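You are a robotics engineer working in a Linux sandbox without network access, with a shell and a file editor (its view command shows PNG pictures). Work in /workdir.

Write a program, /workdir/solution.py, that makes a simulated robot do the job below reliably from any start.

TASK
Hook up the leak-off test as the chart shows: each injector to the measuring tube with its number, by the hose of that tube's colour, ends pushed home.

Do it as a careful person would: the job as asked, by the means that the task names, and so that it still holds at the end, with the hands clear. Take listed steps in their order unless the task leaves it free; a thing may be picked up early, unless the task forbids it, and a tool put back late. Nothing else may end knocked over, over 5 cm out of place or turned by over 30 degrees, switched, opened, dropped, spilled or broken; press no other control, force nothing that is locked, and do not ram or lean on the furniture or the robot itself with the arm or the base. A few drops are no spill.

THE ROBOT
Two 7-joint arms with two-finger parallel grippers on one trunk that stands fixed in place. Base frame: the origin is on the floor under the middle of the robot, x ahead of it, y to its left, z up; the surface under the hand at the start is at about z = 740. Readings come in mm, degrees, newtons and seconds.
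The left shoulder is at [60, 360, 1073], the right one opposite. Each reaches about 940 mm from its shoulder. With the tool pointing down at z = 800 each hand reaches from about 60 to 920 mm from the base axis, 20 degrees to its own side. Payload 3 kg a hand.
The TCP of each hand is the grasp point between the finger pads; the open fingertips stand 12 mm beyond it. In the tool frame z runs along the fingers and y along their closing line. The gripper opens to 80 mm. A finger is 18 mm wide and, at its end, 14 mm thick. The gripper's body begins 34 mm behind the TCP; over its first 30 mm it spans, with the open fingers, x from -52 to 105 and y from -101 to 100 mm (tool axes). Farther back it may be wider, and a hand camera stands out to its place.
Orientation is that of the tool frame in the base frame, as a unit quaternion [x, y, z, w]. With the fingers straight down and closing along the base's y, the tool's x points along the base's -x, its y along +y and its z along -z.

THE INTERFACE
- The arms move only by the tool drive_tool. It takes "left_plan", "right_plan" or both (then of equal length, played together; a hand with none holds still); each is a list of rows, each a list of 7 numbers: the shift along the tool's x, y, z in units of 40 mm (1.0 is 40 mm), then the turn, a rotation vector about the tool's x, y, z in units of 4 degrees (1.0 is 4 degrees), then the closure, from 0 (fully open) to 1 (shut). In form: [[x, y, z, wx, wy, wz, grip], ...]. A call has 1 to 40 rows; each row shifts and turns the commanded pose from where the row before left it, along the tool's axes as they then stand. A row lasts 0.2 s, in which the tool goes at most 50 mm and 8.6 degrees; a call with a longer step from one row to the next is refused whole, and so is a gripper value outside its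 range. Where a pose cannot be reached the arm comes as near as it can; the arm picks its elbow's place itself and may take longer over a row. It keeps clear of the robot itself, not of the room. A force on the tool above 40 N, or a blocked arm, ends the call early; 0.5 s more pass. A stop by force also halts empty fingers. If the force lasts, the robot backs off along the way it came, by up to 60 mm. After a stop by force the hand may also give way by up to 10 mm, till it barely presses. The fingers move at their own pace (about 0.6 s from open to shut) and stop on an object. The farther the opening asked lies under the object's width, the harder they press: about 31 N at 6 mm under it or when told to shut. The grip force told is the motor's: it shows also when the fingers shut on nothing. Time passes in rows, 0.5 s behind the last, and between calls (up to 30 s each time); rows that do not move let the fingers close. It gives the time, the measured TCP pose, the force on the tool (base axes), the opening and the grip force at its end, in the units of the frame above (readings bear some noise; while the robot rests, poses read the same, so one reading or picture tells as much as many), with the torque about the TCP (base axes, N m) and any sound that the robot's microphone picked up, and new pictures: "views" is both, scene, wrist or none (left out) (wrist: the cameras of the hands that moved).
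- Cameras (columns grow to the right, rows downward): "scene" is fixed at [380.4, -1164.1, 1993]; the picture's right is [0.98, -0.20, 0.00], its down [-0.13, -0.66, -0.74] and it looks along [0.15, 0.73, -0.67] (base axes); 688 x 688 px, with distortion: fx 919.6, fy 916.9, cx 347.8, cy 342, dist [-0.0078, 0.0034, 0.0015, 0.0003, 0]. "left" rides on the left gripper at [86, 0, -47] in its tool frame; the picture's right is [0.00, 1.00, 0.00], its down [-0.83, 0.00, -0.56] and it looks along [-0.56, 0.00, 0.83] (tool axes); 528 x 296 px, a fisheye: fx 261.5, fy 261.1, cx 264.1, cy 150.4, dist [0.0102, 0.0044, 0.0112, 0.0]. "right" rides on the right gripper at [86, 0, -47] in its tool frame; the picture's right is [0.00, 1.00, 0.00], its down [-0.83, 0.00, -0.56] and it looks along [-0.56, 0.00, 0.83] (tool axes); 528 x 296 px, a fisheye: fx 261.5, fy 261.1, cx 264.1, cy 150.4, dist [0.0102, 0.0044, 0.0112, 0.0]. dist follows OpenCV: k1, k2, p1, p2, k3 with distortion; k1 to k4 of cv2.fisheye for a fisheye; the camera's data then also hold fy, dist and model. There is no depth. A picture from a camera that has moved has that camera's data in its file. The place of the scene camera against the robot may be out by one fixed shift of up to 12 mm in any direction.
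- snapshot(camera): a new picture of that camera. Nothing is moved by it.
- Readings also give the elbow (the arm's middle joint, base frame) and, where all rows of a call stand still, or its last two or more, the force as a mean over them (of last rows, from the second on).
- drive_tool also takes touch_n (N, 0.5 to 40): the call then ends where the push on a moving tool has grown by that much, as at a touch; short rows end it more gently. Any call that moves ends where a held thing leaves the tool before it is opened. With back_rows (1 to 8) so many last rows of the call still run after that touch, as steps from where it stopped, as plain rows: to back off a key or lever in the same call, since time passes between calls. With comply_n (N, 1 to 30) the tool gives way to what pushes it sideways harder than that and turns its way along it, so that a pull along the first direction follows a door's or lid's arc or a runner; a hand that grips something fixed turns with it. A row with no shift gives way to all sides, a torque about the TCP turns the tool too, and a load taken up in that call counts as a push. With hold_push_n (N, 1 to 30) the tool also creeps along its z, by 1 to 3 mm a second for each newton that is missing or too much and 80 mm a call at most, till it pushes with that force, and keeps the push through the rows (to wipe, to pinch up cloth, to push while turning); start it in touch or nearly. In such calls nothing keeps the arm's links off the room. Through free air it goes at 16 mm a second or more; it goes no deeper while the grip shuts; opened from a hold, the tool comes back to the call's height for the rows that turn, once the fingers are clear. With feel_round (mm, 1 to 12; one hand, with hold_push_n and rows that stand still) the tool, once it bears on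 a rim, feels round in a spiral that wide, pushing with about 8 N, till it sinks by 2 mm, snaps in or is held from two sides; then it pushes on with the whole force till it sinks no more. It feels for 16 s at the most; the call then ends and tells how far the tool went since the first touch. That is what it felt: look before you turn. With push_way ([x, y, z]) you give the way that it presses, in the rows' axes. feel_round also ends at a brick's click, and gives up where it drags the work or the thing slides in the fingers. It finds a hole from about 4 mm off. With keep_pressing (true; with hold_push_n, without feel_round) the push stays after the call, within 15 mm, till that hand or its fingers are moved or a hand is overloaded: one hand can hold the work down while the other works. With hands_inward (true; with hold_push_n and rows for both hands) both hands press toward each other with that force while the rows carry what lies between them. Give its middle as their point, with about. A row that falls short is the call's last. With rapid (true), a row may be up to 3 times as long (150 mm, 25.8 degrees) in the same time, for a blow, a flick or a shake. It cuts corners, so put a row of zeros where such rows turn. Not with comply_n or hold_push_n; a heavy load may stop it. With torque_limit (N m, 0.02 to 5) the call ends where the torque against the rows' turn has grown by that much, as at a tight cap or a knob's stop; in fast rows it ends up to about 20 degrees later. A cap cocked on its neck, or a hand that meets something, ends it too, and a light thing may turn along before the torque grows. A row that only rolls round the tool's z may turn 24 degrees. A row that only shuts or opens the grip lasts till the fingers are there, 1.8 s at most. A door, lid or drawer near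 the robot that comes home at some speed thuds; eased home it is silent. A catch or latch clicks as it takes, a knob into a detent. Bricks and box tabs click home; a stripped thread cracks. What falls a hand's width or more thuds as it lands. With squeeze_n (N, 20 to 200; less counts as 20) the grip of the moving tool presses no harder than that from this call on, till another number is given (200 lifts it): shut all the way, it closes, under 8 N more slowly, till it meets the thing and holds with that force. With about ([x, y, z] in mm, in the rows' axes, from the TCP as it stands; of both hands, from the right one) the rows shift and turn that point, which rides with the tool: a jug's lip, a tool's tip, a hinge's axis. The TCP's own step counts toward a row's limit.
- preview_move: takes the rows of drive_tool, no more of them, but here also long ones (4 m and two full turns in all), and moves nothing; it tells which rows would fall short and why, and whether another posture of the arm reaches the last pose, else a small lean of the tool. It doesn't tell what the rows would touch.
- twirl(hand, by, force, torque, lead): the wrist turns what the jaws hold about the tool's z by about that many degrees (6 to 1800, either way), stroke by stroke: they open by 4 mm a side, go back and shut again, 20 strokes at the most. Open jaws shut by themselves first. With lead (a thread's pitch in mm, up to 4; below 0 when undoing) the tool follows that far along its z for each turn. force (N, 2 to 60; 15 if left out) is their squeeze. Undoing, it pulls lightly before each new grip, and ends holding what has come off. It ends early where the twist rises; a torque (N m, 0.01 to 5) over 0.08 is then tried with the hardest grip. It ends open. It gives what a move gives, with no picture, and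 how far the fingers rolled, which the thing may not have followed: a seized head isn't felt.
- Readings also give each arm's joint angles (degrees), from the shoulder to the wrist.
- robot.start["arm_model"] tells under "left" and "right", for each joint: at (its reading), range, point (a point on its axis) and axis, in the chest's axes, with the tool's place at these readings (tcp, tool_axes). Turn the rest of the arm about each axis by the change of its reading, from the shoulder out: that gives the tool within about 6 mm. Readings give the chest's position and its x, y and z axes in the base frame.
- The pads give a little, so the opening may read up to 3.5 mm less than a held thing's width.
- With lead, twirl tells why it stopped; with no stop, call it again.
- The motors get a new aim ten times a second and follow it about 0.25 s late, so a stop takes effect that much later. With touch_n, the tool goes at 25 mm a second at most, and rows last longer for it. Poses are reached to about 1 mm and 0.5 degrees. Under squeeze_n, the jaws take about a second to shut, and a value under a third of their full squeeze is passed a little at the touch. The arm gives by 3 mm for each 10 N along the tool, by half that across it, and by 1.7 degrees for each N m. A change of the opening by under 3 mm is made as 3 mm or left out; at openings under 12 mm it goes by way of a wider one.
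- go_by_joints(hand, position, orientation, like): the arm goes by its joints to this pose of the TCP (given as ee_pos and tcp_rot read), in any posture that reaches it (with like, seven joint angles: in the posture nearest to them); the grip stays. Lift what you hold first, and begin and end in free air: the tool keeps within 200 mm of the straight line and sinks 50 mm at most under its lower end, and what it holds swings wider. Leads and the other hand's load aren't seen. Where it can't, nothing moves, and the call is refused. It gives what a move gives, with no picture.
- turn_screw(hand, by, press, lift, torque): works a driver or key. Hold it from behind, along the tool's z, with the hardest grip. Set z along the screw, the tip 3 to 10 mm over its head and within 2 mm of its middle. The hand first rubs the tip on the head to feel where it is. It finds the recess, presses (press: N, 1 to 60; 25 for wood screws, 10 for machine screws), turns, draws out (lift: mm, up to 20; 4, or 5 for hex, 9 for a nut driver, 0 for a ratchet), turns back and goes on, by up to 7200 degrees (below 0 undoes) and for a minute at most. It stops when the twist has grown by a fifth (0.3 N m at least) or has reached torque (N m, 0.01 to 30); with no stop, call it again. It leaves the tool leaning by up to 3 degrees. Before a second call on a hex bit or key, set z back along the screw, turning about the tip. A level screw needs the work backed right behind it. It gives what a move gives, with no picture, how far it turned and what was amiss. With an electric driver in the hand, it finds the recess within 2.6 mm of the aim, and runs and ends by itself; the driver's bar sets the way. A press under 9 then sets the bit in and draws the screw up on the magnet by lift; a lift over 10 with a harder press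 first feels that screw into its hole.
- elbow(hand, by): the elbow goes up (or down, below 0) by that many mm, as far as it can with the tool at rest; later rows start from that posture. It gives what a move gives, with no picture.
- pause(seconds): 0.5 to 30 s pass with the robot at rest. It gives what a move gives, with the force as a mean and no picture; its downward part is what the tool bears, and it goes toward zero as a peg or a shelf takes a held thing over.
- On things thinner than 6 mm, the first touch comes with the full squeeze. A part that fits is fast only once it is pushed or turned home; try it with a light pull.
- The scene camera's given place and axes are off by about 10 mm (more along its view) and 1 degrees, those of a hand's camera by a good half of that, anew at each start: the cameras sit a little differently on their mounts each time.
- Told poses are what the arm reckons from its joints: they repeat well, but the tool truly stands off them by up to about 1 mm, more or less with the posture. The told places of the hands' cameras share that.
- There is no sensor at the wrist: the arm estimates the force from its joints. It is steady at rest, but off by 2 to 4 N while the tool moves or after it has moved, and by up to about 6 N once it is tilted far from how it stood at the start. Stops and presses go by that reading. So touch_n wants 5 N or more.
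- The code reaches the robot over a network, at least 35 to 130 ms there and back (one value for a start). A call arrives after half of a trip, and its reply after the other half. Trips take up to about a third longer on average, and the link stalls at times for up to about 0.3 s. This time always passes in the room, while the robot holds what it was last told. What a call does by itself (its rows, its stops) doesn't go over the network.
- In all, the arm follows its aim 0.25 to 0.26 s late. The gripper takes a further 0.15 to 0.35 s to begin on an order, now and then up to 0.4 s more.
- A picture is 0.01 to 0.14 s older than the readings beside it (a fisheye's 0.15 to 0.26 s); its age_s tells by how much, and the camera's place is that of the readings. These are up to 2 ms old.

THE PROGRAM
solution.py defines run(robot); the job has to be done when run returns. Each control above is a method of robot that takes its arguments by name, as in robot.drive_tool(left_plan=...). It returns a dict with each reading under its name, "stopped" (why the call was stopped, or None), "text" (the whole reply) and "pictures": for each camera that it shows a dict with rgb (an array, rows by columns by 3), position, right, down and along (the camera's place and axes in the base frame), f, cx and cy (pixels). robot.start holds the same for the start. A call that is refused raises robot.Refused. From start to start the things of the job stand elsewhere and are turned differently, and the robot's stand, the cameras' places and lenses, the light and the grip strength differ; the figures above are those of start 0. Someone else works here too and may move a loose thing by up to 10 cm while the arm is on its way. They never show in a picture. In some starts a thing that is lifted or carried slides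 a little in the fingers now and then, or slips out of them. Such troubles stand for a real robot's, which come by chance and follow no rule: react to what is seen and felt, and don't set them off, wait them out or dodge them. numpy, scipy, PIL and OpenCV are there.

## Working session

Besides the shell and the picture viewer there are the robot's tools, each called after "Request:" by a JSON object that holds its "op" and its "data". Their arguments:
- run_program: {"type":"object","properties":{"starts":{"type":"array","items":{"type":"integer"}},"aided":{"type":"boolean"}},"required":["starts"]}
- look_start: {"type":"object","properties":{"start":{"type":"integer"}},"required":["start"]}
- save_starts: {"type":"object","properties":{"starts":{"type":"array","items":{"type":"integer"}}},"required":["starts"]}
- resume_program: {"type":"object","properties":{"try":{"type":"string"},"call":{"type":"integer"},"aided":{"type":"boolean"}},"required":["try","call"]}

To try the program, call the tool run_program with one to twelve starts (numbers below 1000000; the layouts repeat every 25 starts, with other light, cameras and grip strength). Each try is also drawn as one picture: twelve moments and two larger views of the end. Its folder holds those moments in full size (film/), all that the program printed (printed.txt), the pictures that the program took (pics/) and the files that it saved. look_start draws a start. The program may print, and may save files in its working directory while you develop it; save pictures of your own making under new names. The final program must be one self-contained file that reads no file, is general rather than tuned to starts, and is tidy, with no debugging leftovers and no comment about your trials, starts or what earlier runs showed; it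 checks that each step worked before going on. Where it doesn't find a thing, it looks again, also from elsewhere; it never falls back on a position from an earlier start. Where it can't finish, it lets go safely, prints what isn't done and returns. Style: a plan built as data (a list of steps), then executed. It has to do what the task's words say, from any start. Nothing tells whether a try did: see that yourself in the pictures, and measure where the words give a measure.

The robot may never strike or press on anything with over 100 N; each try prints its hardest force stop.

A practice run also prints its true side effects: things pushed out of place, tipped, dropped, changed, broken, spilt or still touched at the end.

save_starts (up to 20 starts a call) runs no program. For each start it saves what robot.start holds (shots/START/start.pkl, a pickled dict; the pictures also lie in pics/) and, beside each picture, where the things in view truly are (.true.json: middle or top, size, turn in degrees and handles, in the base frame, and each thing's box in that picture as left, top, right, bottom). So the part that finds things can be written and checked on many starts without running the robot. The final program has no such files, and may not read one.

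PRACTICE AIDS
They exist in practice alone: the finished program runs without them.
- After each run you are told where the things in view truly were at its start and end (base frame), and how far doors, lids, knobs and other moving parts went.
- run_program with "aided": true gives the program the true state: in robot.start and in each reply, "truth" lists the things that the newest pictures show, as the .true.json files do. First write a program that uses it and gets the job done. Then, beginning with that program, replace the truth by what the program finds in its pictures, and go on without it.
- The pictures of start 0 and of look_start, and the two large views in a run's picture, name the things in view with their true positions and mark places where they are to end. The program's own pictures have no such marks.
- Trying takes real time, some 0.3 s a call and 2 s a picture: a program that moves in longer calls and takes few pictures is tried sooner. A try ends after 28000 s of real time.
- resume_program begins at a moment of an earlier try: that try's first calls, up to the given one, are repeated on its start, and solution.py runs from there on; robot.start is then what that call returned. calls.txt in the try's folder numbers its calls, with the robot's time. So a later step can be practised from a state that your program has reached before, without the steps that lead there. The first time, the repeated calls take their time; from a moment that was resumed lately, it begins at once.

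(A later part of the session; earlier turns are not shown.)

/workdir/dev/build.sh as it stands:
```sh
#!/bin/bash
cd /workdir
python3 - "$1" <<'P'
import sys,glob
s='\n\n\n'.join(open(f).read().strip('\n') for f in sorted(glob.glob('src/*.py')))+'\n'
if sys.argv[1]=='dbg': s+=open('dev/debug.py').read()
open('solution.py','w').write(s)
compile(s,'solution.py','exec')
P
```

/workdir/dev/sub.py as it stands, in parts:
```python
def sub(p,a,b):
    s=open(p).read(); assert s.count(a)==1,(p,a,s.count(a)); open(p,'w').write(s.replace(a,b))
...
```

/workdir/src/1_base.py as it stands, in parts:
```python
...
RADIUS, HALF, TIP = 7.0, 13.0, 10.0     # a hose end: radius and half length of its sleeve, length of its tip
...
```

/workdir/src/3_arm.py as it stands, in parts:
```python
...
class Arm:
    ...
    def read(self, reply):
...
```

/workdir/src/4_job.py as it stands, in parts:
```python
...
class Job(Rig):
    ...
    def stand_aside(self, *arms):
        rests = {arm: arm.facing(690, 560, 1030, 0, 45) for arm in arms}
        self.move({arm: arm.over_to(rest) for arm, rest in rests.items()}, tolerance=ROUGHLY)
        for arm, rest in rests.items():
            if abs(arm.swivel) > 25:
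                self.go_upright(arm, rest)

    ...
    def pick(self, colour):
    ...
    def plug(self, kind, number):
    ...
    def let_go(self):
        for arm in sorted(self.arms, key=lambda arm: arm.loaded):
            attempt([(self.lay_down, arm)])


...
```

```bash
cd /workdir && cat src/4_job.py
```

```text
# ---------------------------------------------------------------- the job

PLUGGING_YAW = {'tube': 180.0, 'injector': -45.0}
LEANS = ((0, 0), (0, 12), (0, 20), (-18, 12), (18, 12), (-18, 20), (18, 20))    # skew and pitch of a grip on the bench
HOIST_YAWS = (80.0, -10.0, 35.0)    # the holding hand turns to the next of these when an end cannot be taken
PROBES = ((0, 0), (2, 0), (-2, 0), (4, 0), (-4, 0), (0, 2), (0, -2), (6, 0), (-6, 0))  # where to feel for a hole


class Job(Rig):
    def __init__(self, robot):
        super().__init__(robot)
        self.rows, self.ports, self.middle = [], {}, None
        self.tried = []         # places on the bench where a grip was tried
        self.misses = 0         # attempts in a row at taking a dangling end
        self.inspected = True   # whether the plugged ends were looked at since the last one went in

    def stand_aside(self, *arms):
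        rests = {arm: arm.facing(690, 560, 1030, 0, 45) for arm in arms}
        self.move({arm: arm.over_to(rest) for arm, rest in rests.items()}, tolerance=ROUGHLY)
        for arm, rest in rests.items():
            if abs(arm.swivel) > 25:
                self.go_upright(arm, rest)

    # ---- the kit

    def survey(self):
        """Finds the two rows of ports, and calibrates each hand camera on the row at its side."""
        sightings = []

        def sight(arm, pose):
            if arm.slack(pose) > 0:
                view = self.look_from(arm, arm.over_to(pose))
                sightings.append((view, dark_dots(view.rgb)))

        for kind, arm in (('tube', self.right), ('injector', self.left)):
            self.stand_aside(self.other(arm))
            for x, aside, z, pitch in ((650, 50, 990, 10), (650, -50, 990, 10), (690, 0, 960, 20), (660, 130, 970, 15),
                                       (660, -130, 970, 15), (600, 0, 1000, 25), (720, 0, 1000, 5)):
                sight(arm, Pose(np.array([x, 140 * arm.side + aside, z]), 0, pitch))
                row = agreed_row(sightings, kind)
                if row:
                    break
            else:
                raise Setback(f'the {kind} ports were not found')
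            for x, aside, z, yaw, pitch in ((-75, -60, 960, 35, 15), (-70, 0, 935, 0, 30), (-75, 60, 960, -35, 15),
                                            (-70, 0, 1000, 0, -15), (-150, 0, 950, 0, 5),
                                            (-90, -110 * arm.side, 965, -20 * arm.side, 18)):
                sight(arm, Pose(row.centre * (1, 1, 0) + (x, aside, z), yaw, pitch))
        self.rows, mounts, counts = adjust(sightings, [agreed_row(sightings, kind) for kind in SPACING])
        if min(counts.values()) < 14:
            raise Setback('too few ports were seen to calibrate the cameras')
        for arm in self.arms:
            arm.mount = mounts[arm.hand]
        self.number_ports(tube_colours([view for view, _ in sightings], self.rows[0]))

    def number_ports(self, colours):
        """As on the chart, both rows count outward from where they meet."""
        self.middle = np.mean([row.centre for row in self.rows], axis=0)
        for row in self.rows:
            order = np.argsort(np.linalg.norm(row.mouths - self.middle, axis=1))
            for number, i in enumerate(order, 1):
                colour = colours[i] if row.kind == 'tube' else self.ports['tube', number].colour
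                self.ports[row.kind, number] = Port(row.kind, number, row.mouths[i], row.yaw, colour)

    def pair(self, number):
        return [self.ports[kind, number] for kind in SPACING]

    def hooked(self, number):
        return bool(self.ports) and all(port.done for port in self.pair(number))

    def clearance(self, pose, hand):
        """The least distance between the hand in this pose and the kit, with the ends that sit in it."""
        points = pose.position + hand @ pose.axes.T
        return min(solid.clearance(points) for solid in self.rows + [port for port in self.ports.values() if port.done])

    def intrusion(self, pose, hand):
        """How far the hand in this pose reaches in among the hoses that are hooked up."""
        sides = [port.mouth[1] for port in self.ports.values() if self.hooked(port.number)]
        if not sides:
            return 0.0
        x, y, z = (pose.position + hand @ pose.axes.T).T
        depths = np.min([x - self.middle[0] + 200, y - min(sides) + 40, max(sides) + 40 - y, 950 - z], axis=0)
        return max(depths.max(), 0.0)

    def look_over(self, x, y, pitch):
        """A picture of each half of the bench, from above."""
        self.move({arm: arm.over_to(Pose(self.middle * (1, 1, 0) + (x, y + 230 * arm.side, CRUISE), 0, pitch))
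                   for arm in self.arms}, tolerance=ROUGHLY)
        for arm in self.arms:
            self.jaws(arm, 80.0)
        return [self.look(arm) for arm in self.arms]

    # ---- getting a hose off the bench

    def best_hold(self, pieces, arms, near=None):
        """The cost, arm and tool pose of the safest grip on one of these pieces of hose."""
        def doubt(piece):
            return (400 * piece.clutter + 80 * (1 - piece.score) + (piece.centre[2] - BENCH)
                    + 80 * sum(gap(piece.centre, spot) < 25 for spot in self.tried)
                    + (0.0 if near is None else 0.2 * gap(piece.centre, near)))

        holds, clearest = [], sorted(pieces, key=doubt)[:150]
        for piece, arm, turn, (skew, pitch) in itertools.product(clearest, arms, (0, 180), LEANS):
            lowest = BENCH + 0.6 + heading(pitch)[:2] @ (12, 9)
            pose = Pose(piece.centre, piece.yaw + turn + skew, pitch).at_height(max(piece.centre[2] + 4, lowest))
            slack = min(arm.slack(pose), arm.slack(pose.at_height(CRUISE)))
            if slack > 10 and (room := self.clearance(pose, NARROW_HAND)) > 8:
                cost = (doubt(piece) + self.intrusion(pose, NARROW_HAND) - min(room, 30) - min(slack, 60) / 3 + pitch
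                        + abs(skew) + abs(wrap(pose.yaw + 80 * arm.side)) / 5 - arm.side * pose.position[1] / 30)
                holds.append((cost, arm, pose))
        return min(holds, key=lambda hold: hold[0], default=(np.inf, None, None))

    def search(self, colour):
        """The arm and the pose by which the hose may be gripped, judging from afar."""
        middle = np.array([self.middle[0] - 140, self.middle[1], BENCH + HOSE_RADIUS])
        holds = []
        for lookout in ((-140, 0, -25), (-90, 0, -25), (-200, 100, -15), (-200, -100, -15)):
            views = self.look_over(*lookout)
            pieces = [piece for view in views for piece in find_pieces([view], colour, middle, (220, 640), pitch=1.5)]
            holds.append(self.best_hold(pieces, self.arms))
            if min(hold[0] for hold in holds) < 30:
                break
        _, arm, pose = min(holds, key=lambda hold: hold[0])
        if not arm:
            raise Setback(f'no part of the {colour} hose lies open to a grip')
        return arm, pose

    def examine(self, arm, colour, rough):
        """The pose by which to grip the hose, measured in pictures from close above it."""
        views = []
        for ahead, aside, up in ((15, -35, 100), (15, 35, 100), (-25, 0, 90)):
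            pose = Pose(rough.position + frame(rough.yaw) @ (ahead, aside, up), rough.yaw, -15)
            while self.clearance(pose, OPEN_HAND) < 20 or self.intrusion(pose, OPEN_HAND) > 30:
                pose = pose.shifted(10 * Z)
            rise = [level.at_height(max(arm.position[2], pose.position[2])) for level in (arm.pose, pose)]
            views.append(self.look_from(arm, rise + [pose] if views else arm.over_to(pose)))
        for heights in ((0, 4, 8), range(12, 70, 4)):
            levels = [rough.at_height(BENCH + HOSE_RADIUS + height).position for height in heights]
            pieces = [piece for level in levels for piece in find_pieces(views, colour, level, (90, 90))]
            cost, _, pose = self.best_hold(pieces, [arm], rough.position)
            if cost < 200:
                return pose
        self.tried.append(rough.position)
        raise Setback(f'the {colour} hose cannot be gripped where it was seen')

    def pick(self, colour):
        arm, rough = self.search(colour)
        self.stand_aside(self.other(arm))
        pose = self.examine(arm, colour, rough)
        self.tried.append(pose.position)
        self.jaws(arm, 19.0)
        height = max(arm.position[2], pose.position[2] + 70)
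        self.move({arm: [arm.pose.at_height(height), pose.at_height(height)]}, step=30)
        self.raise_elbow(arm)
        self.move({arm: [pose.shifted(14 * Z)]}, step=25)
        self.drive({arm: [pose.shifted(arm.lag)]}, step=1.5, touch_n=12)
        if arm.position[2] < pose.position[2] + 3:
            self.jaws(arm, 0.0)
        if not arm.loaded or arm.opening > 2 * HOSE_RADIUS + 1:
            self.jaws(arm, 19.0)
            self.move({arm: [arm.pose.shifted(20 * Z), arm.pose.at_height(CRUISE)]}, step=25)
            raise Setback(f'the grip missed the {colour} hose')
        top = self.hoist_pose(arm)
        outward = np.clip(arm.side * (pose.position[1] - top.position[1]), 0, 360) * arm.side * Y
        self.move({arm: [arm.pose.shifted(260 * Z), top.shifted(outward)]}, step=20, turn=5)

    def lift(self, number):
        """Gets the hose into a hand, with both of its ends out of their ports."""
        for port in self.pair(number):
            if port.done:
                self.unplug(port)
        if self.misses > len(HOIST_YAWS):
            self.let_go()
        if not any(arm.loaded for arm in self.arms):
            self.misses = 0
            self.pick(self.pair(number)[0].colour)

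    # ---- taking the ends in the air

    def hoist_pose(self, arm, yaw=80.0):
        return arm.facing(min(self.middle[0] - 150, 615), 70, HOIST, 28, yaw)

    def at_rest(self, arm, colour, view):
        """Takes picture after picture until the hose has stopped swinging; returns the last one."""
        for seconds in (0.5, 1.7, 1.7, 3.1, 3.1, 3.1, 4.4, 4.4, 4.4, 5.8):
            self.call('pause', seconds=seconds)
            before, view = view, self.look(arm)
            if np.sum(abs(view.paint[colour] - before.paint[colour]) > 0.6) < 60:
                break
        return view

    def watch(self, taker, colour, poses, count, middle, reach, step):
        """Looks from pose after pose, until that many pictures in a row agree on ends that hang still."""
        views, ends = [], []
        for pose in (pose for pose in poses if taker.slack(pose) > 10):
            view = self.look_from(taker, [pose], step=36)
            views = views[1 - count:] + [view if views else self.at_rest(taker, colour, view)]
            if len(views) == count:
                earlier, ends = ends, dangling_ends(views, colour, middle, reach, step)
                sure = [end for end in ends if end.score > 0.8
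                        or any(gap(end.centre, other.centre) < 1.4 * step for other in earlier)]
                if sure:
                    return sure
        raise Setback(f'no dangling end of the {colour} hose is seen')

    def spot_end(self, taker, holder, colour):
        """The dangling end nearest to the taker, found from afar and then measured from close by."""
        places = [holder.position * (1, 1, 0) + (ahead, 370 * taker.side, z) for ahead, z in
                  ((-50, 1110), (45, 1150), (140, 1100), (30, 1060), (-60, 1080), (50, 1180), (140, 1080))]
        poses = [Pose(place, bearing(holder.position - place), 48) for place in places]
        ends = self.watch(taker, colour, poses, 3, holder.position - 355 * Z, (160, 170, 165), 6)
        rough = max(ends, key=lambda end: taker.side * end.centre[1]).centre
        poses = [viewing_pose(rough, -taker.side * yaw) for yaw in (45, 70, 95, 118, 85, 50, 80, 110, 65)]
        self.move({taker: [viewing_pose(rough, -taker.side * 80).shifted(80 * taker.side * Y)]}, tolerance=ROUGHLY)
        return min(self.watch(taker, colour, poses, 4, rough, (45, 45, 60), 3), key=lambda end: gap(end.centre, rough))

    def gauge(self, arm, view, leeway=6.0):
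        """Measures how far along the held end lies in the fingers; returns how far to the side it shows."""
        end = arm.held.moved(arm.axes, arm.position)
        offset = held_offset(view, end)
        arm.held = replace(arm.held, centre=arm.held.centre + offset @ end.axis * arm.held.axis)
        if not -4 < (arm.held.centre - GRIP.centre) @ GRIP.axis < leeway:
            arm.held = None
        return offset @ arm.axes[:, 1]

    def take(self, taker, holder, colour):
        """Grips a dangling end by its sleeve, with the hand leaning back from the hose above it."""
        self.jaws(taker, 80.0)
        end = self.spot_end(taker, holder, colour)
        self.raise_elbow(taker)
        poses = [taking_pose(end, -taker.side * yaw) for yaw in range(70, 131, 10)]
        poses.sort(key=lambda pose: abs(abs(pose.yaw) - 88) + abs(pose.roll) + 8 * max(52 - pose.pitch, 0))
        for pose in poses:
            path = [viewing_pose(end.centre, pose.yaw)]
            path += [pose.shifted(-back * heading(pose.yaw)) for back in (60, 35, 0)]
            if pose.pitch > 41 and taker.wrist_bend(pose) > 0.42 and self.reaches(taker, path):
                break
        else:
            raise Setback(f'the dangling {colour} end points the wrong way')
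        self.jaws(taker, 42.0)
        self.move({taker: path[:-1]}, step=24, turn=6)
        self.move({taker: [pose.shifted(taker.lag)]}, step=12)
        held = end.moved(taker.axes.T, -taker.position @ taker.axes)
        self.jaws(taker, 0.0)
        if taker.on_sleeve:
            taker.held = replace(held, centre=held.centre * (1, 0, 1), axis=unit(held.axis * (1, 0, 1)))
            self.gauge(taker, self.look(taker), 2.3 + self.misses)
        if not taker.held:
            self.jaws(taker, 42.0)
            self.move({taker: [pose.shifted(-110 * heading(pose.yaw))]}, step=20)
            raise Setback(f'the dangling {colour} end was missed')
        if not holder.held:
            drop = np.sqrt(max(gap(taker.position, holder.position) ** 2 - 200 ** 2, 100 ** 2)) - 20
            outward = replace(pose, position=holder.position + 190 * taker.side * Y - drop * Z)
            self.move({taker: [outward]}, step=22, tolerance=ROUGHLY)

    def hand_over(self, arm):
        """Lets go of a hose that both hands hold, so that it hangs from the other one."""
        holder = self.other(arm)
        beside = self.hoist_pose(arm).shifted(-(380 if arm.on_sleeve and holder.on_sleeve else 60) * Z)
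        self.move({holder: holder.over_to(self.hoist_pose(holder)), arm: arm.over_to(beside)}, step=22, turn=6)
        self.jaws(arm, 60.0)
        self.move({arm: [beside.shifted(20 * Z), beside.shifted(200 * arm.side * Y + 40 * X)]}, step=25)

    def take_ends(self, number):
        """Changes grips until each hand holds an end fit for plugging."""
        for _ in range(2):
            holder = max(self.arms, key=lambda arm: (arm.held is not None, arm.loaded))
            taker = self.other(holder)
            if taker.held:
                return
            if taker.loaded:
                self.hand_over(taker)
            else:
                self.stand_aside(taker)
            top = self.hoist_pose(holder, HOIST_YAWS[self.misses % len(HOIST_YAWS)])
            self.move({holder: holder.over_to(top)}, step=22, turn=6)
            self.misses += 1
            self.take(taker, holder, self.pair(number)[0].colour)
            self.misses = 0

    # ---- plugging

    def arm_for(self, port):
        return self.right if port.kind == 'tube' else self.left

    def push(self, arm, port, spot):
        """Pushes the held end in at this spot by stages, and rocks it if it binds. Tells whether it got in."""
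        held, yaw = arm.held, arm.pose.yaw
        up = np.cross(heading(yaw + 90), port.inward)

        def pose(depth, tilt=0.0):
            axis = heading(tilt)[:2] @ (port.inward, up)
            return pose_for(End(port.colour, spot + depth * port.inward - (HALF + TIP) * axis, axis), yaw, held)

        self.move({arm: [pose(-4)]}, step=10)
        lag, unloaded, self.sounds = arm.lag, arm.force, ''
        for depth in range(6, 30, 2):
            self.drive({arm: [pose(depth).shifted(lag)]}, step=2.5)
            short, force = (pose(TIP).position - arm.position) @ port.inward, (unloaded - arm.force) @ port.inward
            if force > 15 and short > max(TIP - 0.6 - force / 7, TIP - 3.6):
                self.drive({arm: [pose(-8)]}, step=6)
                return False
            if 'snap' in self.sounds or force > 24 or not arm.held:
                break
        for tilt in (3, -3, -6, 0, 6, 11, 5, -1):
            if 'snap' not in self.sounds and arm.held:
                self.drive({arm: [pose(depth, tilt).shifted(lag)]}, step=2, turn=2)
        return True

    def insert(self, arm, port):
        """Aims the held end by a picture of it and its hole, and feels for the hole. Tells whether it snapped home."""
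        view, aside = self.look(arm), arm.axes[:, 1]
        shown, hole, spot = self.gauge(arm, view), hole_offset(view, port), port.mouth
        if hole is not None:
            spot = spot + hole @ port.inward * port.inward + (hole @ aside - shown) * aside
        for probe in PROBES:
            if not arm.held:
                break
            if self.push(arm, port, spot + np.dot(probe, (np.cross(aside, port.inward), aside))):
                return 'snap' in self.sounds
        return False

    def plug(self, kind, number):
        port = self.ports[kind, number]
        arm = self.arm_for(port)
        if not arm.held:
            raise Setback(f'the end for {kind} {number} is not held')
        before = pose_for(port.seat, port.yaw + PLUGGING_YAW[kind], arm.held).shifted(-58 * port.inward)
        waiting = self.left.facing(self.middle[0] - 130, self.ports['tube', number].mouth[1] + 300, 1030, 30, 60)
        if kind == 'tube':
            above = Pose(before.position * (1, 1, 0) + (-90, 0, 1060), 130)
            paths = {self.left: [waiting.shifted(80 * Z - 60 * Y), waiting], arm: [above, before.at_height(980)]}
            self.move(paths, step=24, turn=6)
        else:
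            self.move({arm: [before.shifted(30 * Z - 50 * X)]}, step=20, turn=5)
        self.move({arm: [before]}, step=16, turn=5)
        if not self.insert(arm, port):
            arm.held = None
            self.move({arm: [before]}, step=6, turn=3)
            self.move({arm: [before.at_height(980) if kind == 'tube' else waiting]}, step=16, turn=5)
            raise Setback(f'the end did not snap into {kind} {number}')
        port.done, self.inspected = True, False
        self.drive({arm: [replace(arm.pose, position=arm.position + port.inward)]}, step=4)
        self.jaws(arm, 23.0)
        self.move({arm: [arm.backed(110)]}, step=15, tolerance=ROUGHLY)
        self.stand_aside(arm)

    def unplug(self, port):
        """Pulls a seated end out, so that the other end of its hose can be taken in the air."""
        arm = self.arm_for(port)
        home = pose_for(port.seat, port.yaw + PLUGGING_YAW[port.kind])
        self.jaws(arm, 25.0)
        self.move({arm: arm.over_to(home.shifted(-100 * home.axes[:, 2]))})
        self.move({arm: [home.shifted(-15 * home.axes[:, 2])]}, step=15)
        self.drive({arm: [home.shifted(arm.lag)]}, step=3, touch_n=12)
        self.jaws(arm, 0.0)
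        port.done = False
        if arm.on_sleeve:
            self.move({arm: [home.shifted(-20 * port.inward), home.shifted(-45 * port.inward)]}, step=3)
            arm.held = replace(GRIP, colour=port.colour) if arm.on_sleeve else None
        else:
            self.jaws(arm, 25.0)
            self.move({arm: [arm.backed(100)]}, step=15)

    def inspect(self):
        """Checks that every end that was plugged is still in its port."""
        views = []
        for lookout in ((-150, 0, 10), (-190, 70, 15), (-190, -70, 15)):
            views += self.look_over(*lookout)
            missing = [port for port in self.ports.values()
                       if port.done and max(likeness(view, port.seat, 2.5) for view in views) < 0.4]
            if not missing:
                self.inspected = True
                return
        for port in missing:
            port.done = False
        raise Setback(f'an end came out again: {missing[0]}')

    def lay_down(self, arm):
        """Lays whatever the hand holds along the bench, and takes the hand clear."""
        try:
            if arm.loaded and self.other(arm).loaded:
                self.hand_over(arm)
            elif arm.loaded:
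                anchors = [port.mouth[1] for port in self.ports.values() if port.done and not self.hooked(port.number)]
                start = arm.side * anchors[0] if anchors else arm.side * self.middle[1] + 120
                path = [arm.facing(self.middle[0] - 160, start + aside, z, 0)
                        for aside, z in ((140, 1150), (210, 1000), (330, BENCH + 45))]
                self.move({arm: arm.over_to(path[0]) + path[1:]}, step=20, turn=5, tolerance=ROUGHLY)
        finally:
            self.jaws(arm, 60.0)
        self.stand_aside(arm)

    def let_go(self):
        for arm in sorted(self.arms, key=lambda arm: arm.loaded):
            attempt([(self.lay_down, arm)])


# ---------------------------------------------------------------- the plan

@dataclass
class Stage:
    """Steps that are run in their order, and again from the first one until the goal is met."""
    goal: object
    steps: list
    attempts: int


def make_plan(job):
    plan = [Stage(lambda: bool(job.ports), [(job.survey,)], 2)]
    for number in (1, 2, 3, 4):
        steps = [(job.lift, number), (job.take_ends, number), (job.plug, 'tube', number),
                 (job.plug, 'injector', number), (job.inspect,)]
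        plan.append(Stage(lambda number=number: job.hooked(number), steps, 14))
    return plan + [Stage(lambda: job.inspected, [(job.inspect,)], 3)]


def attempt(steps):
    try:
        for action, *arguments in steps:
            action(*arguments)
    except Setback as setback:
        print('Setback:', setback)


def run(robot):
    job = Job(robot)
    plan = make_plan(job)
    while stage := next((stage for stage in plan if stage.attempts and not stage.goal()), None):
        stage.attempts -= 1
        attempt(stage.steps)
        if not (stage.attempts or stage.goal()):
            job.let_go()
            if not job.ports:
                break
    job.let_go()
    for port in job.ports.values():
        if not port.done:
            print('Not done:', port)
    if not job.ports:
        print('Not done: the kit was not found, no hose is hooked up')
```

```bash
cd /workdir && cat src/3_arm.py && cat dev/sub.py
```

```text
# ---------------------------------------------------------------- the arms

def lattice(low, high, step=14):
    return grid(*[np.linspace(a, b, int((b - a) // step) + 2) for a, b in zip(low, high)]).reshape(-1, 3)


def finger_boxes(opening):
    """The pads and their brackets, as pairs of opposite corners in the tool frame."""
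    half = opening / 2
    return [np.array(box) * (1, side, 1) for side in (-1, 1)
            for box in (((-9.5, half, -8), (9.5, half + 14, 12)), ((-11, half + 3, -34), (11, half + 30, -8)))]


def hand_points(opening):
    return np.vstack([lattice((-32, -101, -100), (32, 101, -34), 22), lattice((-52, -30, -110), (105, 30, -40), 22),
                      *[lattice(*np.sort(box, axis=0), 12) for box in finger_boxes(opening)]])


NARROW_HAND, OPEN_HAND = hand_points(20), hand_points(80)
GRIP = End('', np.array([3.0, 0.0, 9.0]), heading(0, 32))   # how a hose end is to lie in the tool frame


def pose_for(end, yaw, held=GRIP, roll=0.0):
    """The tool pose at this yaw and roll in which an end that is held so comes to be where this one is."""
    ahead, _, up = end.axis @ Pose(end.centre, yaw, 180, roll).axes
    pose = Pose(end.centre, yaw, np.degrees(np.arctan2(ahead, -up) + np.arctan2(held.axis[0], held.axis[2])), roll)
    return pose.shifted(-pose.axes @ held.centre)


def viewing_pose(point, yaw):
    """The tool pose at this yaw whose camera sees a dangling end from close by, with the wrist clear of the hose."""
    pitch = 13 + abs(yaw) / 5
    return Pose(point - 80 * heading(yaw) + (77 - pitch) * Z, yaw, pitch)


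def taking_pose(end, yaw):
    """The tool pose at this yaw that grips a dangling end squarely."""
    _, left, up = end.axis @ frame(yaw)
    return pose_for(end, yaw, roll=np.degrees(np.arctan2(left, -up)))


class Arm:
    """The readings of one arm, where it was last told to be, and what it holds."""

    def __init__(self, hand, start):
        self.hand = hand
        self.side = 1 if hand == 'left' else -1
        self.shoulder = np.array([60.0, 360.0 * self.side, 1073.0])
        self.mount = np.zeros(6)
        self.gape = 80.0
        self.held = None    # a hose end in the tool frame, as long as it lies fit for plugging
        self.pose = Pose(np.zeros(3))
        self.read(start)
        self.resync()

    def read(self, reply):
        self.position = np.array(reply[f'{self.hand}_ee_pos'], float)
        self.axes = Rotation.from_quat(reply[f'{self.hand}_tcp_rot']).as_matrix()
        self.force = np.array(reply[f'{self.hand}_force'], float)
        self.opening = reply[f'{self.hand}_opening']
        self.swivel = reply[f'{self.hand}_joint angles'][2]
        if not self.on_sleeve:
            self.held = None

    @property
    def loaded(self):
        return self.gape == 0 and self.opening > 1.8

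    @property
    def on_sleeve(self):
        return self.gape == 0 and abs(self.opening - 2 * RADIUS + 1.2) < 2.2

    def resync(self):
        yaw, roll, turn = Rotation.from_matrix(self.axes).as_euler('ZXY', degrees=True)
        self.pose = Pose(self.position, self.pose.yaw + wrap(yaw - self.pose.yaw), wrap(180 - turn), roll)
        self.aim = self.position, self.axes

    @property
    def lag(self):
        """How far the hand stands off its aim; added to a pose nearby, it makes up for that."""
        return self.pose.position - self.position

    def unwound(self, pose):
        """The same pose with its yaw inside the range of this wrist."""
        return replace(pose, yaw=wrap(pose.yaw + 60 * self.side) - 60 * self.side)

    def slack(self, pose):
        """A rough measure of how far inside this arm's reach a pose lies."""
        wrist = pose.position - 207 * pose.axes[:, 2] - self.shoulder
        spin = 160 - abs(self.unwound(pose).yaw + 60 * self.side)
        return min(705 - np.hypot(np.hypot(*wrist[:2]) - 88, wrist[2]), 3 * spin)

    def wrist_bend(self, pose):
        """How far the fingers point inward out of the arm's plane; with too little of it, the wrist may turn over."""
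        return pose.axes[:, 2] @ heading(bearing(pose.position - self.shoulder) - 90 * self.side)

    def row_to(self, pose):
        """The next row of a plan, which takes the aim on to this pose."""
        position, axes = self.aim
        shift = (pose.position - position) @ axes / 40
        spin = Rotation.from_matrix(axes.T @ pose.axes).as_rotvec(degrees=True) / 4
        self.pose, self.aim = pose, (pose.position, pose.axes)
        return [float(value) for value in (*shift, *spin, 1 - self.gape / 80)]

    def over_to(self, goal):
        """A path that rises, crosses above everything on the bench, and comes down."""
        return [pose.at_height(max(pose.position[2], CRUISE)) for pose in (self.pose, goal)] + [goal]

    def backed(self, distance):
        return self.pose.shifted(-distance * self.pose.axes[:, 2])

    def facing(self, x, aside, z, pitch, yaw=80.0):
        """A pose so far to this arm's own side, with the fingers toward the other side."""
        return Pose(np.array([x, aside * self.side, z]), -yaw * self.side, pitch)


def plans_for(paths, step, turn):
    """The rows that take each arm's aim along its path, in step, with a last row to settle."""
    plans = {f'{arm.hand}_plan': [] for arm in paths}
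    for goals in list(zip(*paths.values())) + [[path[-1] for path in paths.values()]]:
        legs = [(arm, arm.pose, arm.unwound(goal)) for arm, goal in zip(paths, goals)]
        count = max(start.steps_to(goal, step, turn) for _, start, goal in legs)
        for arm, start, goal in legs:
            plans[f'{arm.hand}_plan'] += [arm.row_to(start.toward(goal, (i + 1) / count)) for i in range(count)]
    return plans


class Rig:
    """Plays paths of tool poses on one arm or on both, and takes pictures."""

    def __init__(self, robot):
        self.robot = robot
        self.left, self.right = self.arms = [Arm(hand, robot.start) for hand in ('left', 'right')]
        self.sounds = ''

    def other(self, arm):
        return self.right if arm is self.left else self.left

    def call(self, control, **arguments):
        try:
            reply = getattr(self.robot, control)(**arguments)
        except self.robot.Refused as refusal:
            for arm in self.arms:
                arm.resync()
            raise Setback(f'{control} was refused: {refusal}')
        for arm in self.arms:
            arm.read(reply)
        self.sounds += ''.join(line for line in reply['text'].splitlines() if line.startswith('heard'))
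        return reply['stopped']

    def drive(self, paths, step=44.0, turn=8.0, **options):
        """Plays a path for each of these arms, in step; returns why it was stopped, if it was."""
        plans = plans_for(paths, step, turn)
        for first in range(0, max(map(len, plans.values())), 40):
            part = {name: rows[first:first + 40] for name, rows in plans.items()}
            stopped = self.call('drive_tool', **part, **options)
            if stopped:
                for arm in paths:
                    arm.resync()
                return stopped
        return None

    def reaches(self, arm, path):
        return 'every row is in reach' in self.robot.preview_move(**plans_for({copy(arm): path}, 100, 20))['text']

    def move(self, paths, step=44.0, turn=8.0, tolerance=CLOSELY):
        """Plays paths through free air, and checks that the hands arrived and lost nothing."""
        loaded = [arm for arm in self.arms if arm.loaded]
        goals = {arm: path[-1:] for arm, path in paths.items()}
        for arm, (goal,) in goals.items():
            if arm.position[2] > CRUISE - 50 and gap(arm.position, goal.position) > 150:
                self.raise_elbow(arm)
        for plan in (paths, goals):
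            stopped = self.drive(plan, step, turn)
            if not all(arm.loaded for arm in loaded):
                raise Setback('the hose slipped out of the fingers')
            if stopped:
                raise Setback(f'the move was stopped: {stopped}')
            misses = {arm: np.linalg.norm(arm.lag) for arm in paths}
            for arm in paths:
                if misses[arm] > CLOSELY:
                    arm.resync()
            if max(misses.values()) < tolerance:
                return
        arm = max(misses, key=misses.get)
        height = max(arm.position[2], CRUISE + 120)
        if not self.drive({arm: [arm.pose.at_height(height)]}, step=20):
            self.go_upright(arm, arm.facing(600, np.clip(arm.side * arm.position[1], 100, 430), height, 28))
        raise Setback('a hand did not get where it was sent')

    def raise_elbow(self, arm):
        """The elbow sinks sideways as the hand turns, which would bring joints to their ends in time."""
        if 25 < abs(arm.swivel) < 85:
            self.call('elbow', hand=arm.hand, by=400)
            arm.resync()

    def go_upright(self, arm, pose):
        """Goes by the joints to a pose in free air, which undoes any twist of shoulder or wrist."""
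        self.call('go_by_joints', hand=arm.hand, position=pose.position.tolist(),
                  orientation=Rotation.from_matrix(pose.axes).as_quat().tolist(), like=[0, 20, 0, 105, 0, 60, -45])
        arm.pose = arm.unwound(pose)
        arm.resync()

    def jaws(self, arm, gape):
        if gape != arm.gape:
            arm.gape = gape
            self.call('drive_tool', **{f'{arm.hand}_plan': [[0.0] * 6 + [1 - gape / 80]]})

    def look(self, arm):
        picture = self.robot.snapshot(camera=arm.hand)['pictures'][arm.hand]
        fingers = [arm.position + corners(*box) @ arm.axes.T for box in finger_boxes(arm.opening)]
        return View(picture, arm.hand, arm.mount, fingers if arm.gape else ())

    def look_from(self, arm, path, step=44.0):
        self.move({arm: path}, step, tolerance=ROUGHLY)
        return self.look(arm)
def sub(p,a,b):
    s=open(p).read(); assert s.count(a)==1,(p,a,s.count(a)); open(p,'w').write(s.replace(a,b))
B,S,A,J=['/workdir/src/'+n for n in('1_base.py','2_see.py','3_arm.py','4_job.py')]
```

```bash
cd /workdir && cat src/2_see.py
```

```text
# ---------------------------------------------------------------- pictures

def ramp(values, low, high):
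    return np.clip((values - low) / (high - low), 0.0, 1.0)


class View:
    """A picture of a hand camera, with its fisheye model and its colour maps."""

    def __init__(self, picture, hand, mount, fingers=()):
        self.hand = hand
        self.rgb = np.asarray(picture['rgb'])
        self.focal = np.array([picture['f'], picture['fy']])
        self.middle = np.array([picture['cx'], picture['cy']])
        self.dist = np.asarray(picture['dist'], float)
        self.told_eye = np.asarray(picture['position'], float)
        self.told_axes = np.stack([picture['right'], picture['down'], picture['along']], axis=1)
        self.remount(mount)
        self.open = 1.0 - self.cover(fingers)
        self.smooth = cv2.GaussianBlur(self.rgb.astype(np.float32), (0, 0), 0.7) + 4.0
        self.paint = self.colour_maps()

    def remount(self, mount):
        """Applies a correction of the camera's place and turn on its mount."""
        self.eye = self.told_eye + self.told_axes @ mount[:3]
        self.axes = self.told_axes @ Rotation.from_rotvec(mount[3:], degrees=True).as_matrix()

    def stretch(self, angle):
        return 1.0 + sum(k * angle ** (2 * i + 2) for i, k in enumerate(self.dist))

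    def project(self, points):
        local = (points - self.eye) @ self.axes
        off = np.maximum(np.hypot(local[..., 0], local[..., 1]), 1e-9)
        angle = np.arctan2(off, local[..., 2])
        return self.middle + self.focal * local[..., :2] * (angle * self.stretch(angle) / off)[..., None]

    def rays(self, pixels):
        plane = (np.asarray(pixels, float) - self.middle) / self.focal
        off = angle = np.maximum(np.linalg.norm(plane, axis=-1, keepdims=True), 1e-9)
        for _ in range(6):
            angle = off / self.stretch(angle)
        return np.concatenate([plane * np.sin(angle) / off, np.cos(angle)], axis=-1) @ self.axes.T

    def on_level(self, pixels, z):
        rays = self.rays(pixels)
        return self.eye + rays * (z - self.eye[2]) / np.minimum(rays[..., 2:], -1e-3)

    def sample(self, image, points):
        pixels = self.project(points).astype(np.float32).reshape(-1, points.shape[-2], 2)
        return cv2.remap(image, pixels, None, cv2.INTER_LINEAR).reshape(points.shape[:-1] + image.shape[2:])

    def cover(self, bodies):
        """A mask of the pixels that convex bodies, each given by its corners, take up."""
        mask = np.zeros(self.rgb.shape[:2], np.uint8)
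        for body in bodies:
            pairs = np.array(list(itertools.combinations(body, 2)))
            points = np.linspace(pairs[:, 0], pairs[:, 1], 6).reshape(-1, 3)
            points = points[(points - self.eye) @ self.axes[:, 2] > 5]
            if len(points) > 2:
                cv2.fillConvexPoly(mask, cv2.convexHull(np.round(self.project(points)).astype(np.int32)), 1)
        return mask.astype(np.float32)

    def colour_maps(self):
        red, blue = (np.log(self.smooth[..., channel] / self.smooth[..., 1]) for channel in (0, 2))
        lit = ramp(self.smooth.max(axis=2), 22, 36)
        yellow = -blue - 1.25 * red
        maps = {
            'red': ramp(red + 0.35 * blue, 0.34, 0.72) * ramp(blue, -0.85, -0.6),
            'blue': ramp(blue - 0.5 * red, 0.12, 0.48) * ramp(-red, -0.25, -0.05),
            'yellow': ramp(yellow, 0.26, 0.7) * ramp(red, -0.15, -0.03),
            'green': ramp(-red, -0.02, 0.4) * ramp(-blue, 0.1, 0.25),
            'wood': ramp(red, 0.1, 0.17) * ramp(-blue, 0.16, 0.24) * ramp(-abs(yellow - 0.05), -0.36, -0.24),
        }
        maps = {name: image * lit for name, image in maps.items()}
        maps['hose'] = np.max([maps[colour] for colour in COLOURS], axis=0)
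        return maps


# ---------------------------------------------------------------- finding the ports

def dark_dots(rgb):
    """The middles of small dark spots on a plain pale ground."""
    grey = cv2.GaussianBlur(cv2.cvtColor(rgb, cv2.COLOR_RGB2GRAY).astype(np.float32), (0, 0), 0.6)
    square = np.ones((3, 3), np.uint8)
    dots = []
    for size in (7, 13, 21):
        disc = cv2.getStructuringElement(cv2.MORPH_ELLIPSE, (size, size))
        ground = cv2.morphologyEx(grey, cv2.MORPH_CLOSE, disc)
        depth = (ground - grey) / (ground + 5) * (ground > 40)
        peaks = (depth >= cv2.dilate(depth, disc)) & (depth > 0.3)
        for row, column in np.argwhere(peaks[size:-size, size:-size]) + size:
            if any(abs(column - u) + abs(row - v) < 5 for u, v in dots):
                continue
            window = np.s_[row - size:row + size + 1, column - size:column + size + 1]
            patch, low = grey[window], grey[row, column]
            labels = cv2.connectedComponents((patch < (ground[row, column] + low) / 2).astype(np.uint8))[1]
            spot = (labels == labels[size, size]).astype(np.uint8)
            if spot.sum() > spot[1:-1, 1:-1].sum():
                continue
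            spot = cv2.dilate(spot, square)
            rim = cv2.dilate(spot, square) > spot
            level, tint = np.median(patch[rim]), np.median(rgb[window][rim], axis=0)
            if patch[rim].std() > 0.16 * level or np.ptp(tint) > 0.42 * tint.max() or low > 0.68 * level:
                continue
            weight = ramp(-patch, -0.9 * level, -0.8 * low - 0.2 * level) * spot
            rows, columns = np.mgrid[window]
            dots.append((np.average(columns, weights=weight), np.average(rows, weights=weight)))
    return np.array(dots).reshape(-1, 2)


def rows_seen(view, dots, kind):
    """Every run of four dots that is spaced like this kind of port."""
    points = view.on_level(dots, BENCH + HEIGHT[kind])
    points = points[(np.linalg.norm(points - view.eye, axis=1) < 420) & (points[:, 0] > 550)]
    for first, last in itertools.permutations(points, 2):
        step = (last - first) / 3
        if abs(np.linalg.norm(step) / SPACING[kind] - 1) < 0.12 and abs(step[0]) < 0.4 * step[1]:
            if sum(np.linalg.norm(points - first - i * step, axis=1).min() for i in (1, 2)) < 5:
                yield Row(kind, (first + last) / 2, bearing(step) - 90)


def agreed_row(sightings, kind):
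    """The row of ports that at least two pictures agree on, or None."""
    found = [(view, row) for view, dots in sightings for row in rows_seen(view, dots, kind)]
    groups = [[(view, row) for view, row in found if gap(row.centre, seed.centre) < 16] for _, seed in found]
    group = max(groups, key=lambda group: len({view for view, _ in group}), default=[])
    if len({view for view, _ in group}) < 2:
        return None
    return Row(kind, np.mean([row.centre for _, row in group], axis=0), np.mean([row.yaw for _, row in group]))


def adjust(sightings, rows):
    """Fits the rows and both camera mounts to all the dots.

    Returns the rows, the mounts and how many dots each camera contributed.
    """
    def unpack(x):
        fitted = [Row(row.kind, x[12 + 4 * i:15 + 4 * i], x[15 + 4 * i]) for i, row in enumerate(rows)]
        mounts = {'left': x[:6], 'right': x[6:12]}
        for view, _ in sightings:
            view.remount(mounts[view.hand])
        return fitted, mounts, np.vstack([row.mouths for row in fitted])

    def misfit(x, matches):
        fitted, _, mouths = unpack(x)
        errors = [(view.project(mouths[which]) - dots).ravel() for view, which, dots in matches]
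        heights = [row.centre[2] - BENCH - HEIGHT[row.kind] for row in fitted]
        return np.concatenate(errors + [x[:12] * np.tile([0.06] * 3 + [0.6] * 3, 2), heights])

    x = np.concatenate([np.zeros(12)] + [[*row.centre, row.yaw] for row in rows])
    for gate, scale in ((20, 4.0), (8, 1.0), (2.5, 0.5)):
        mouths, matches = unpack(x)[2], []
        for view, dots in sightings:
            if len(dots):
                distances = np.linalg.norm(view.project(mouths)[:, None] - dots, axis=2)
                which = np.nonzero(distances.min(axis=1) < gate)[0]
                matches.append((view, which, dots[distances.argmin(axis=1)[which]]))
        x = least_squares(misfit, x, args=(matches,), loss='cauchy', f_scale=scale).x
    counts = {hand: sum(len(which) for view, which, _ in matches if view.hand == hand) for hand in ('left', 'right')}
    return (*unpack(x)[:2], counts)


def hole_offset(view, port):
    """How far off its known place the port's hole shows, or None if it is not seen."""
    side = unit(np.cross(port.inward, view.eye - port.mouth))
    ring = np.array([heading(angle)[:2] for angle in range(0, 360, 30)]) @ (side, np.cross(side, port.inward))
    reach = 7.0 if port.kind == 'tube' else 4.4     # dark print on the chart shows close behind an injector
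    shifts = grid(*[np.arange(-reach, reach, 0.2)] * 2) @ (port.inward, side)
    hole, rim = (view.sample(view.smooth.max(axis=2), port.mouth + shifts[:, :, None] + radius * ring)
                 for radius in (1.5, 5.5))
    depth = 1 - hole.mean(axis=2) / (np.percentile(rim, 20, axis=2) + 1)
    depth *= (depth >= maximum_filter(depth, 9)) * ramp(-np.linalg.norm(shifts, axis=2), -reach, 1.4 - reach)
    return shifts.reshape(-1, 3)[depth.argmax()] if depth.max() > 0.15 else None


def tube_colours(views, rack):
    """The colour of each tube, read from its label on top of the rack."""
    patch = np.array([(x, y, 12) for x in range(5, 24, 3) for y in range(-12, 13, 3)]) @ frame(rack.yaw).T
    votes = np.array([[sum(view.sample(view.paint[colour], mouth + patch).mean() for view in views)
                       for colour in COLOURS] for mouth in rack.mouths])
    return [COLOURS[i] for i in linear_sum_assignment(-votes)[1]]


# ---------------------------------------------------------------- finding the hose ends

def outline(eye, end):
    """Points on the sleeve's outline as seen from eye, six on each flank and each face, and their normals."""
    side = unit(np.cross(end.axis, eye - end.centre))
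    up = np.cross(side, end.axis)
    angles = np.radians([25, 40, 53, 127, 140, 155])[:, None]
    points = [end.centre + way * RADIUS * side + np.outer(np.linspace(-10, 10, 6), end.axis) for way in (-1, 1)]
    tangents = [np.tile(way * end.axis, (6, 1)) for way in (-1, 1)]
    for way in (-1, 1):
        rim = -up if way * (eye - end.centre) @ end.axis > HALF else up
        points.append(end.centre + way * HALF * end.axis + RADIUS * (np.cos(angles) * side + np.sin(angles) * rim))
        tangents.append(way * (np.sin(angles) * -side + np.cos(angles) * rim))
    points = np.vstack(points)
    normals = np.cross(np.vstack(tangents), eye - points)
    return points, normals / np.linalg.norm(normals, axis=1, keepdims=True)


def edges(view, end, width):
    """Looks for the sleeve's edge within width of each point of its outline.

    Returns how far outside the points it lies, and how clear it is there, from 0 to 1.
    """
    points, normals = outline(view.eye, end)
    pixel = max(gap(view.eye, end.centre) / view.focal[0], 0.5)
    margins = np.arange(-round(width / pixel) - 3, round(width / pixel) + 4) * pixel
    rgb, paint, free = (view.sample(image, points + margins[:, None, None] * normals)
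                        for image in (view.smooth, view.paint[end.colour], view.open))
    step = np.linalg.norm(rgb[4:-2] - rgb[2:-4], axis=-1) / (np.linalg.norm(rgb[:3].mean(axis=0), axis=-1) + 40)
    strength = step * np.maximum(paint[:-6], paint[1:-5]) * (1 - 0.75 * paint[6:]) * free.min(axis=0) + 1e-3
    return margins[3:-3] @ strength ** 3 / np.sum(strength ** 3, axis=0), ramp(strength.max(axis=0), 0.02, 0.14)


def likeness(view, end, width=1.0):
    """How well the picture shows a sleeve there, from 0 to 1."""
    parts = edges(view, end, width)[1].reshape(4, -1).mean(axis=1)
    core = view.sample(view.paint[end.colour], (outline(view.eye, end)[0] + end.centre) / 2).mean()
    return float((parts.mean() * 0.7 + np.sort(parts)[1] * 0.3) * ramp(core, 0.2, 0.7))


def fit_end(views, end):
    """Fits the sleeve's outline to the pictures, starting from a guess.

    The flanks give its axis and the front face its place along that; the tail hides the rear face.
    """
    flank, front = (np.tile(np.repeat(parts, 6), len(views)) for parts in ((1, 1, 0, 0), (0, 0, 0, 1)))
    for width in (5, 4, 3, 2, 1.5, 1.5):
        offsets, clarity = np.hstack([edges(view, end, width) for view in views])
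        points, normals = np.hstack([outline(view.eye, end) for view in views])
        across = np.linalg.svd(end.axis[None])[2][1:] / HALF
        slopes = np.hstack([normals, normals @ across.T * (flank * ((points - end.centre) @ end.axis))[:, None]])
        change = np.zeros(5)
        for _ in range(5):
            weights = (flank + front) * clarity / (1 + ((slopes @ change - offsets) / (0.3 * width)) ** 2)
            change = np.linalg.solve(slopes.T * weights @ slopes + 0.05 * np.eye(5), slopes.T * weights @ offsets)
        end = End(end.colour, end.centre + change[:3], unit(end.axis + change[3:] @ across))
    return replace(end, score=float(np.mean([likeness(view, end) for view in views])))


def held_offset(view, end):
    """How far off an end between the fingers shows, along its axis and sideways, by the edges of its front part."""
    side = unit(np.cross(end.axis, view.eye - end.centre))
    marks = [((HALF, *RADIUS * heading(angle)[:2]), (0, *heading(angle + 90)[:2]))
             for angle in (30, 45, 60, 75, 105, 120, 135, 150, 210, 225, 240, 300, 315, 330)]
    marks += [((along, way * radius, 0), X) for way in (-1, 1)
              for along, radius in ((6, RADIUS), (8, RADIUS), (10, RADIUS), (17, TIP_RADIUS), (20, TIP_RADIUS))]
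    marks += [((HALF + TIP, aside, 0), Y) for aside in (-1, 0, 1)]
    points, tangents = np.transpose(marks, (1, 0, 2)) @ (end.axis, side, np.cross(side, end.axis))
    normals = np.array([unit(normal) for normal in np.cross(tangents, view.eye - end.centre - points)])
    shares = grid(np.linspace(-1, 1, 65), np.linspace(-1, 1, 25)).reshape(-1, 2)
    shifts = shares @ (8 * end.axis, 3 * side)
    inner, outer = (view.sample(view.smooth, end.centre + shifts[:, None] + points + way * normals)
                    for way in (-0.5, 0.5))
    contrast = np.linalg.norm(outer - inner, axis=-1) / (np.linalg.norm(outer + inner, axis=-1) + 60)
    return shifts[np.argmax(np.sqrt(contrast).mean(axis=1) * (1 - 0.15 * np.sum(shares ** 2, axis=1)))]


def dangling_ends(views, colour, middle, reach, step):
    """The ends of this colour that hang within reach of a point, the clearest first."""
    points = middle + grid(*[np.arange(-half, half + 1, step) for half in reach])
    votes = []
    for view in views:
        mask = cv2.resize(view.paint[colour] * view.open, None, fx=2, fy=2) > 0.4
        depth = cv2.resize(cv2.distanceTransform(mask.astype(np.uint8), cv2.DIST_L2, 5) / 2, view.open.shape[::-1])
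        radius = view.sample(depth, points) * np.linalg.norm(points - view.eye, axis=-1) / view.focal[0]
        votes.append(ramp(radius, 2.0, 6.5) * (0.5 + 0.5 * ramp(-radius, -12, -9)))
    votes = gaussian_filter(np.sum(votes, axis=0) - 0.8 * np.max(votes, axis=0), 2.5 / step)
    peaks = (votes >= maximum_filter(votes, int(24 / step) | 1)) & (votes > 0.1)
    axes = [-Z] + [heading(yaw, -58) for yaw in range(0, 360, 60)]
    centres = points[peaks][np.argsort(-votes[peaks])[:5]]
    ends = [fit_end(views, End(colour, centre, axis)) for centre in centres for axis in axes]
    ends = [end for end in ends if end.score > 0.5 and end.axis[2] < -0.4 and (abs(end.centre - middle) < reach).all()]
    ends.sort(key=lambda end: -end.score)
    return [end for i, end in enumerate(ends) if all(gap(end.centre, other.centre) > 20 for other in ends[:i])]


# ---------------------------------------------------------------- finding a hose on the bench

@dataclass
class Piece:
    """A straight piece of hose: how clearly it is seen, and how much lies where the fingers would go."""
    centre: np.ndarray
    yaw: float
    score: float
    clutter: float


def band_kernels(yaw, pitch):
    """Averaging kernels along a line: over a hose, just beside it, under the fingers, and over a crossing hose."""
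    along, across = np.abs(grid(*[np.arange(-32, 33, pitch)] * 2, [0])[:, :, 0] @ frame(yaw)).transpose(2, 0, 1)[:2]
    bands = [ramp(-along, -length - pitch, -length) * ramp(-abs(across - middle), -width - pitch, -width)
             for length, middle, width in ((10, 0, 0.5), (8, 5.5, 0.5), (10.5, 16.5, 8), (30, 7, 1))]
    return [band / band.sum() for band in bands]


def find_pieces(views, colour, middle, reach, pitch=1.0):
    """The pieces of a hose that all these pictures show at the height of middle, within reach of it."""
    points = middle + grid(np.arange(-reach[0], reach[0], pitch), np.arange(-reach[1], reach[1], pitch), [0])[:, :, 0]
    own, wood, hose = ([view.sample(view.paint[name] * view.open, points) for view in views]
                       for name in (colour, 'wood', 'hose'))
    taken = np.maximum(np.mean(hose, axis=0), 0.4 * (1 - np.max(wood, axis=0)))
    yaws, scores, clutter = np.arange(0, 180, 7.5), [], []
    for yaw in yaws:
        over, beside, fingers, crossing = band_kernels(yaw, pitch)
        scores.append(np.min([cv2.filter2D(image, -1, over - beside) for image in own], axis=0))
        clutter.append(cv2.filter2D(taken, -1, fingers + 0.4 * crossing))
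    best, score = np.argmax(scores, axis=0), np.max(scores, axis=0)
    peaks = np.argwhere((score >= maximum_filter(score, 4)) & (score > 0.45))
    return [Piece(points[i, j], yaws[best[i, j]], float(score[i, j]), float(clutter[best[i, j]][i, j]))
            for i, j in peaks]
```

```bash
cd /workdir && python3 - <<'P'
exec(open('dev/sub.py').read())
sub(J,'''    def stand_aside(self, *arms):
''','''    def stand_aside(self, *arms):
        """Takes these hands to their own sides, high above the bench."""
''')
sub(J,'''    def pick(self, colour):
''','''    def pick(self, colour):
        """Grips the hose where it lies clearest, and lifts it off the bench."""
''')
sub(J,'''    def plug(self, kind, number):
''','''    def plug(self, kind, number):
        """Pushes the held end home in this port, and lets go of it only once it has snapped in."""
''')
sub(J,'''    def let_go(self):
''','''    def let_go(self):
        """Empties both hands and takes them clear."""
''')
sub(J,'''            if force > 15 and short > max(TIP - 0.6 - force / 7, TIP - 3.6):
''','''            if force > 15 and short > max(TIP - 0.6 - force / 7, TIP - 3.6):    # the tip bears beside the hole
''')
P
dev/build.sh && timeout 550 python3 dev/fake.py "range(0,25,12)" 2>&1 | tail -30
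```

```text
Setback: the dangling red end points the wrong way
Setback: the dangling green end points the wrong way
0 t 659 elbows 4 byj 4 max j3 37 margins [99, 36, 99, 32, 42, 37, 43]
12 t 620 elbows 6 byj 4 max j3 34 margins [99, 58, 99, 33, 43, 35, 44]
24 t 601 elbows 2 byj 2 max j3 40 margins [99, 49, 99, 30, 54, 40, 48]
```

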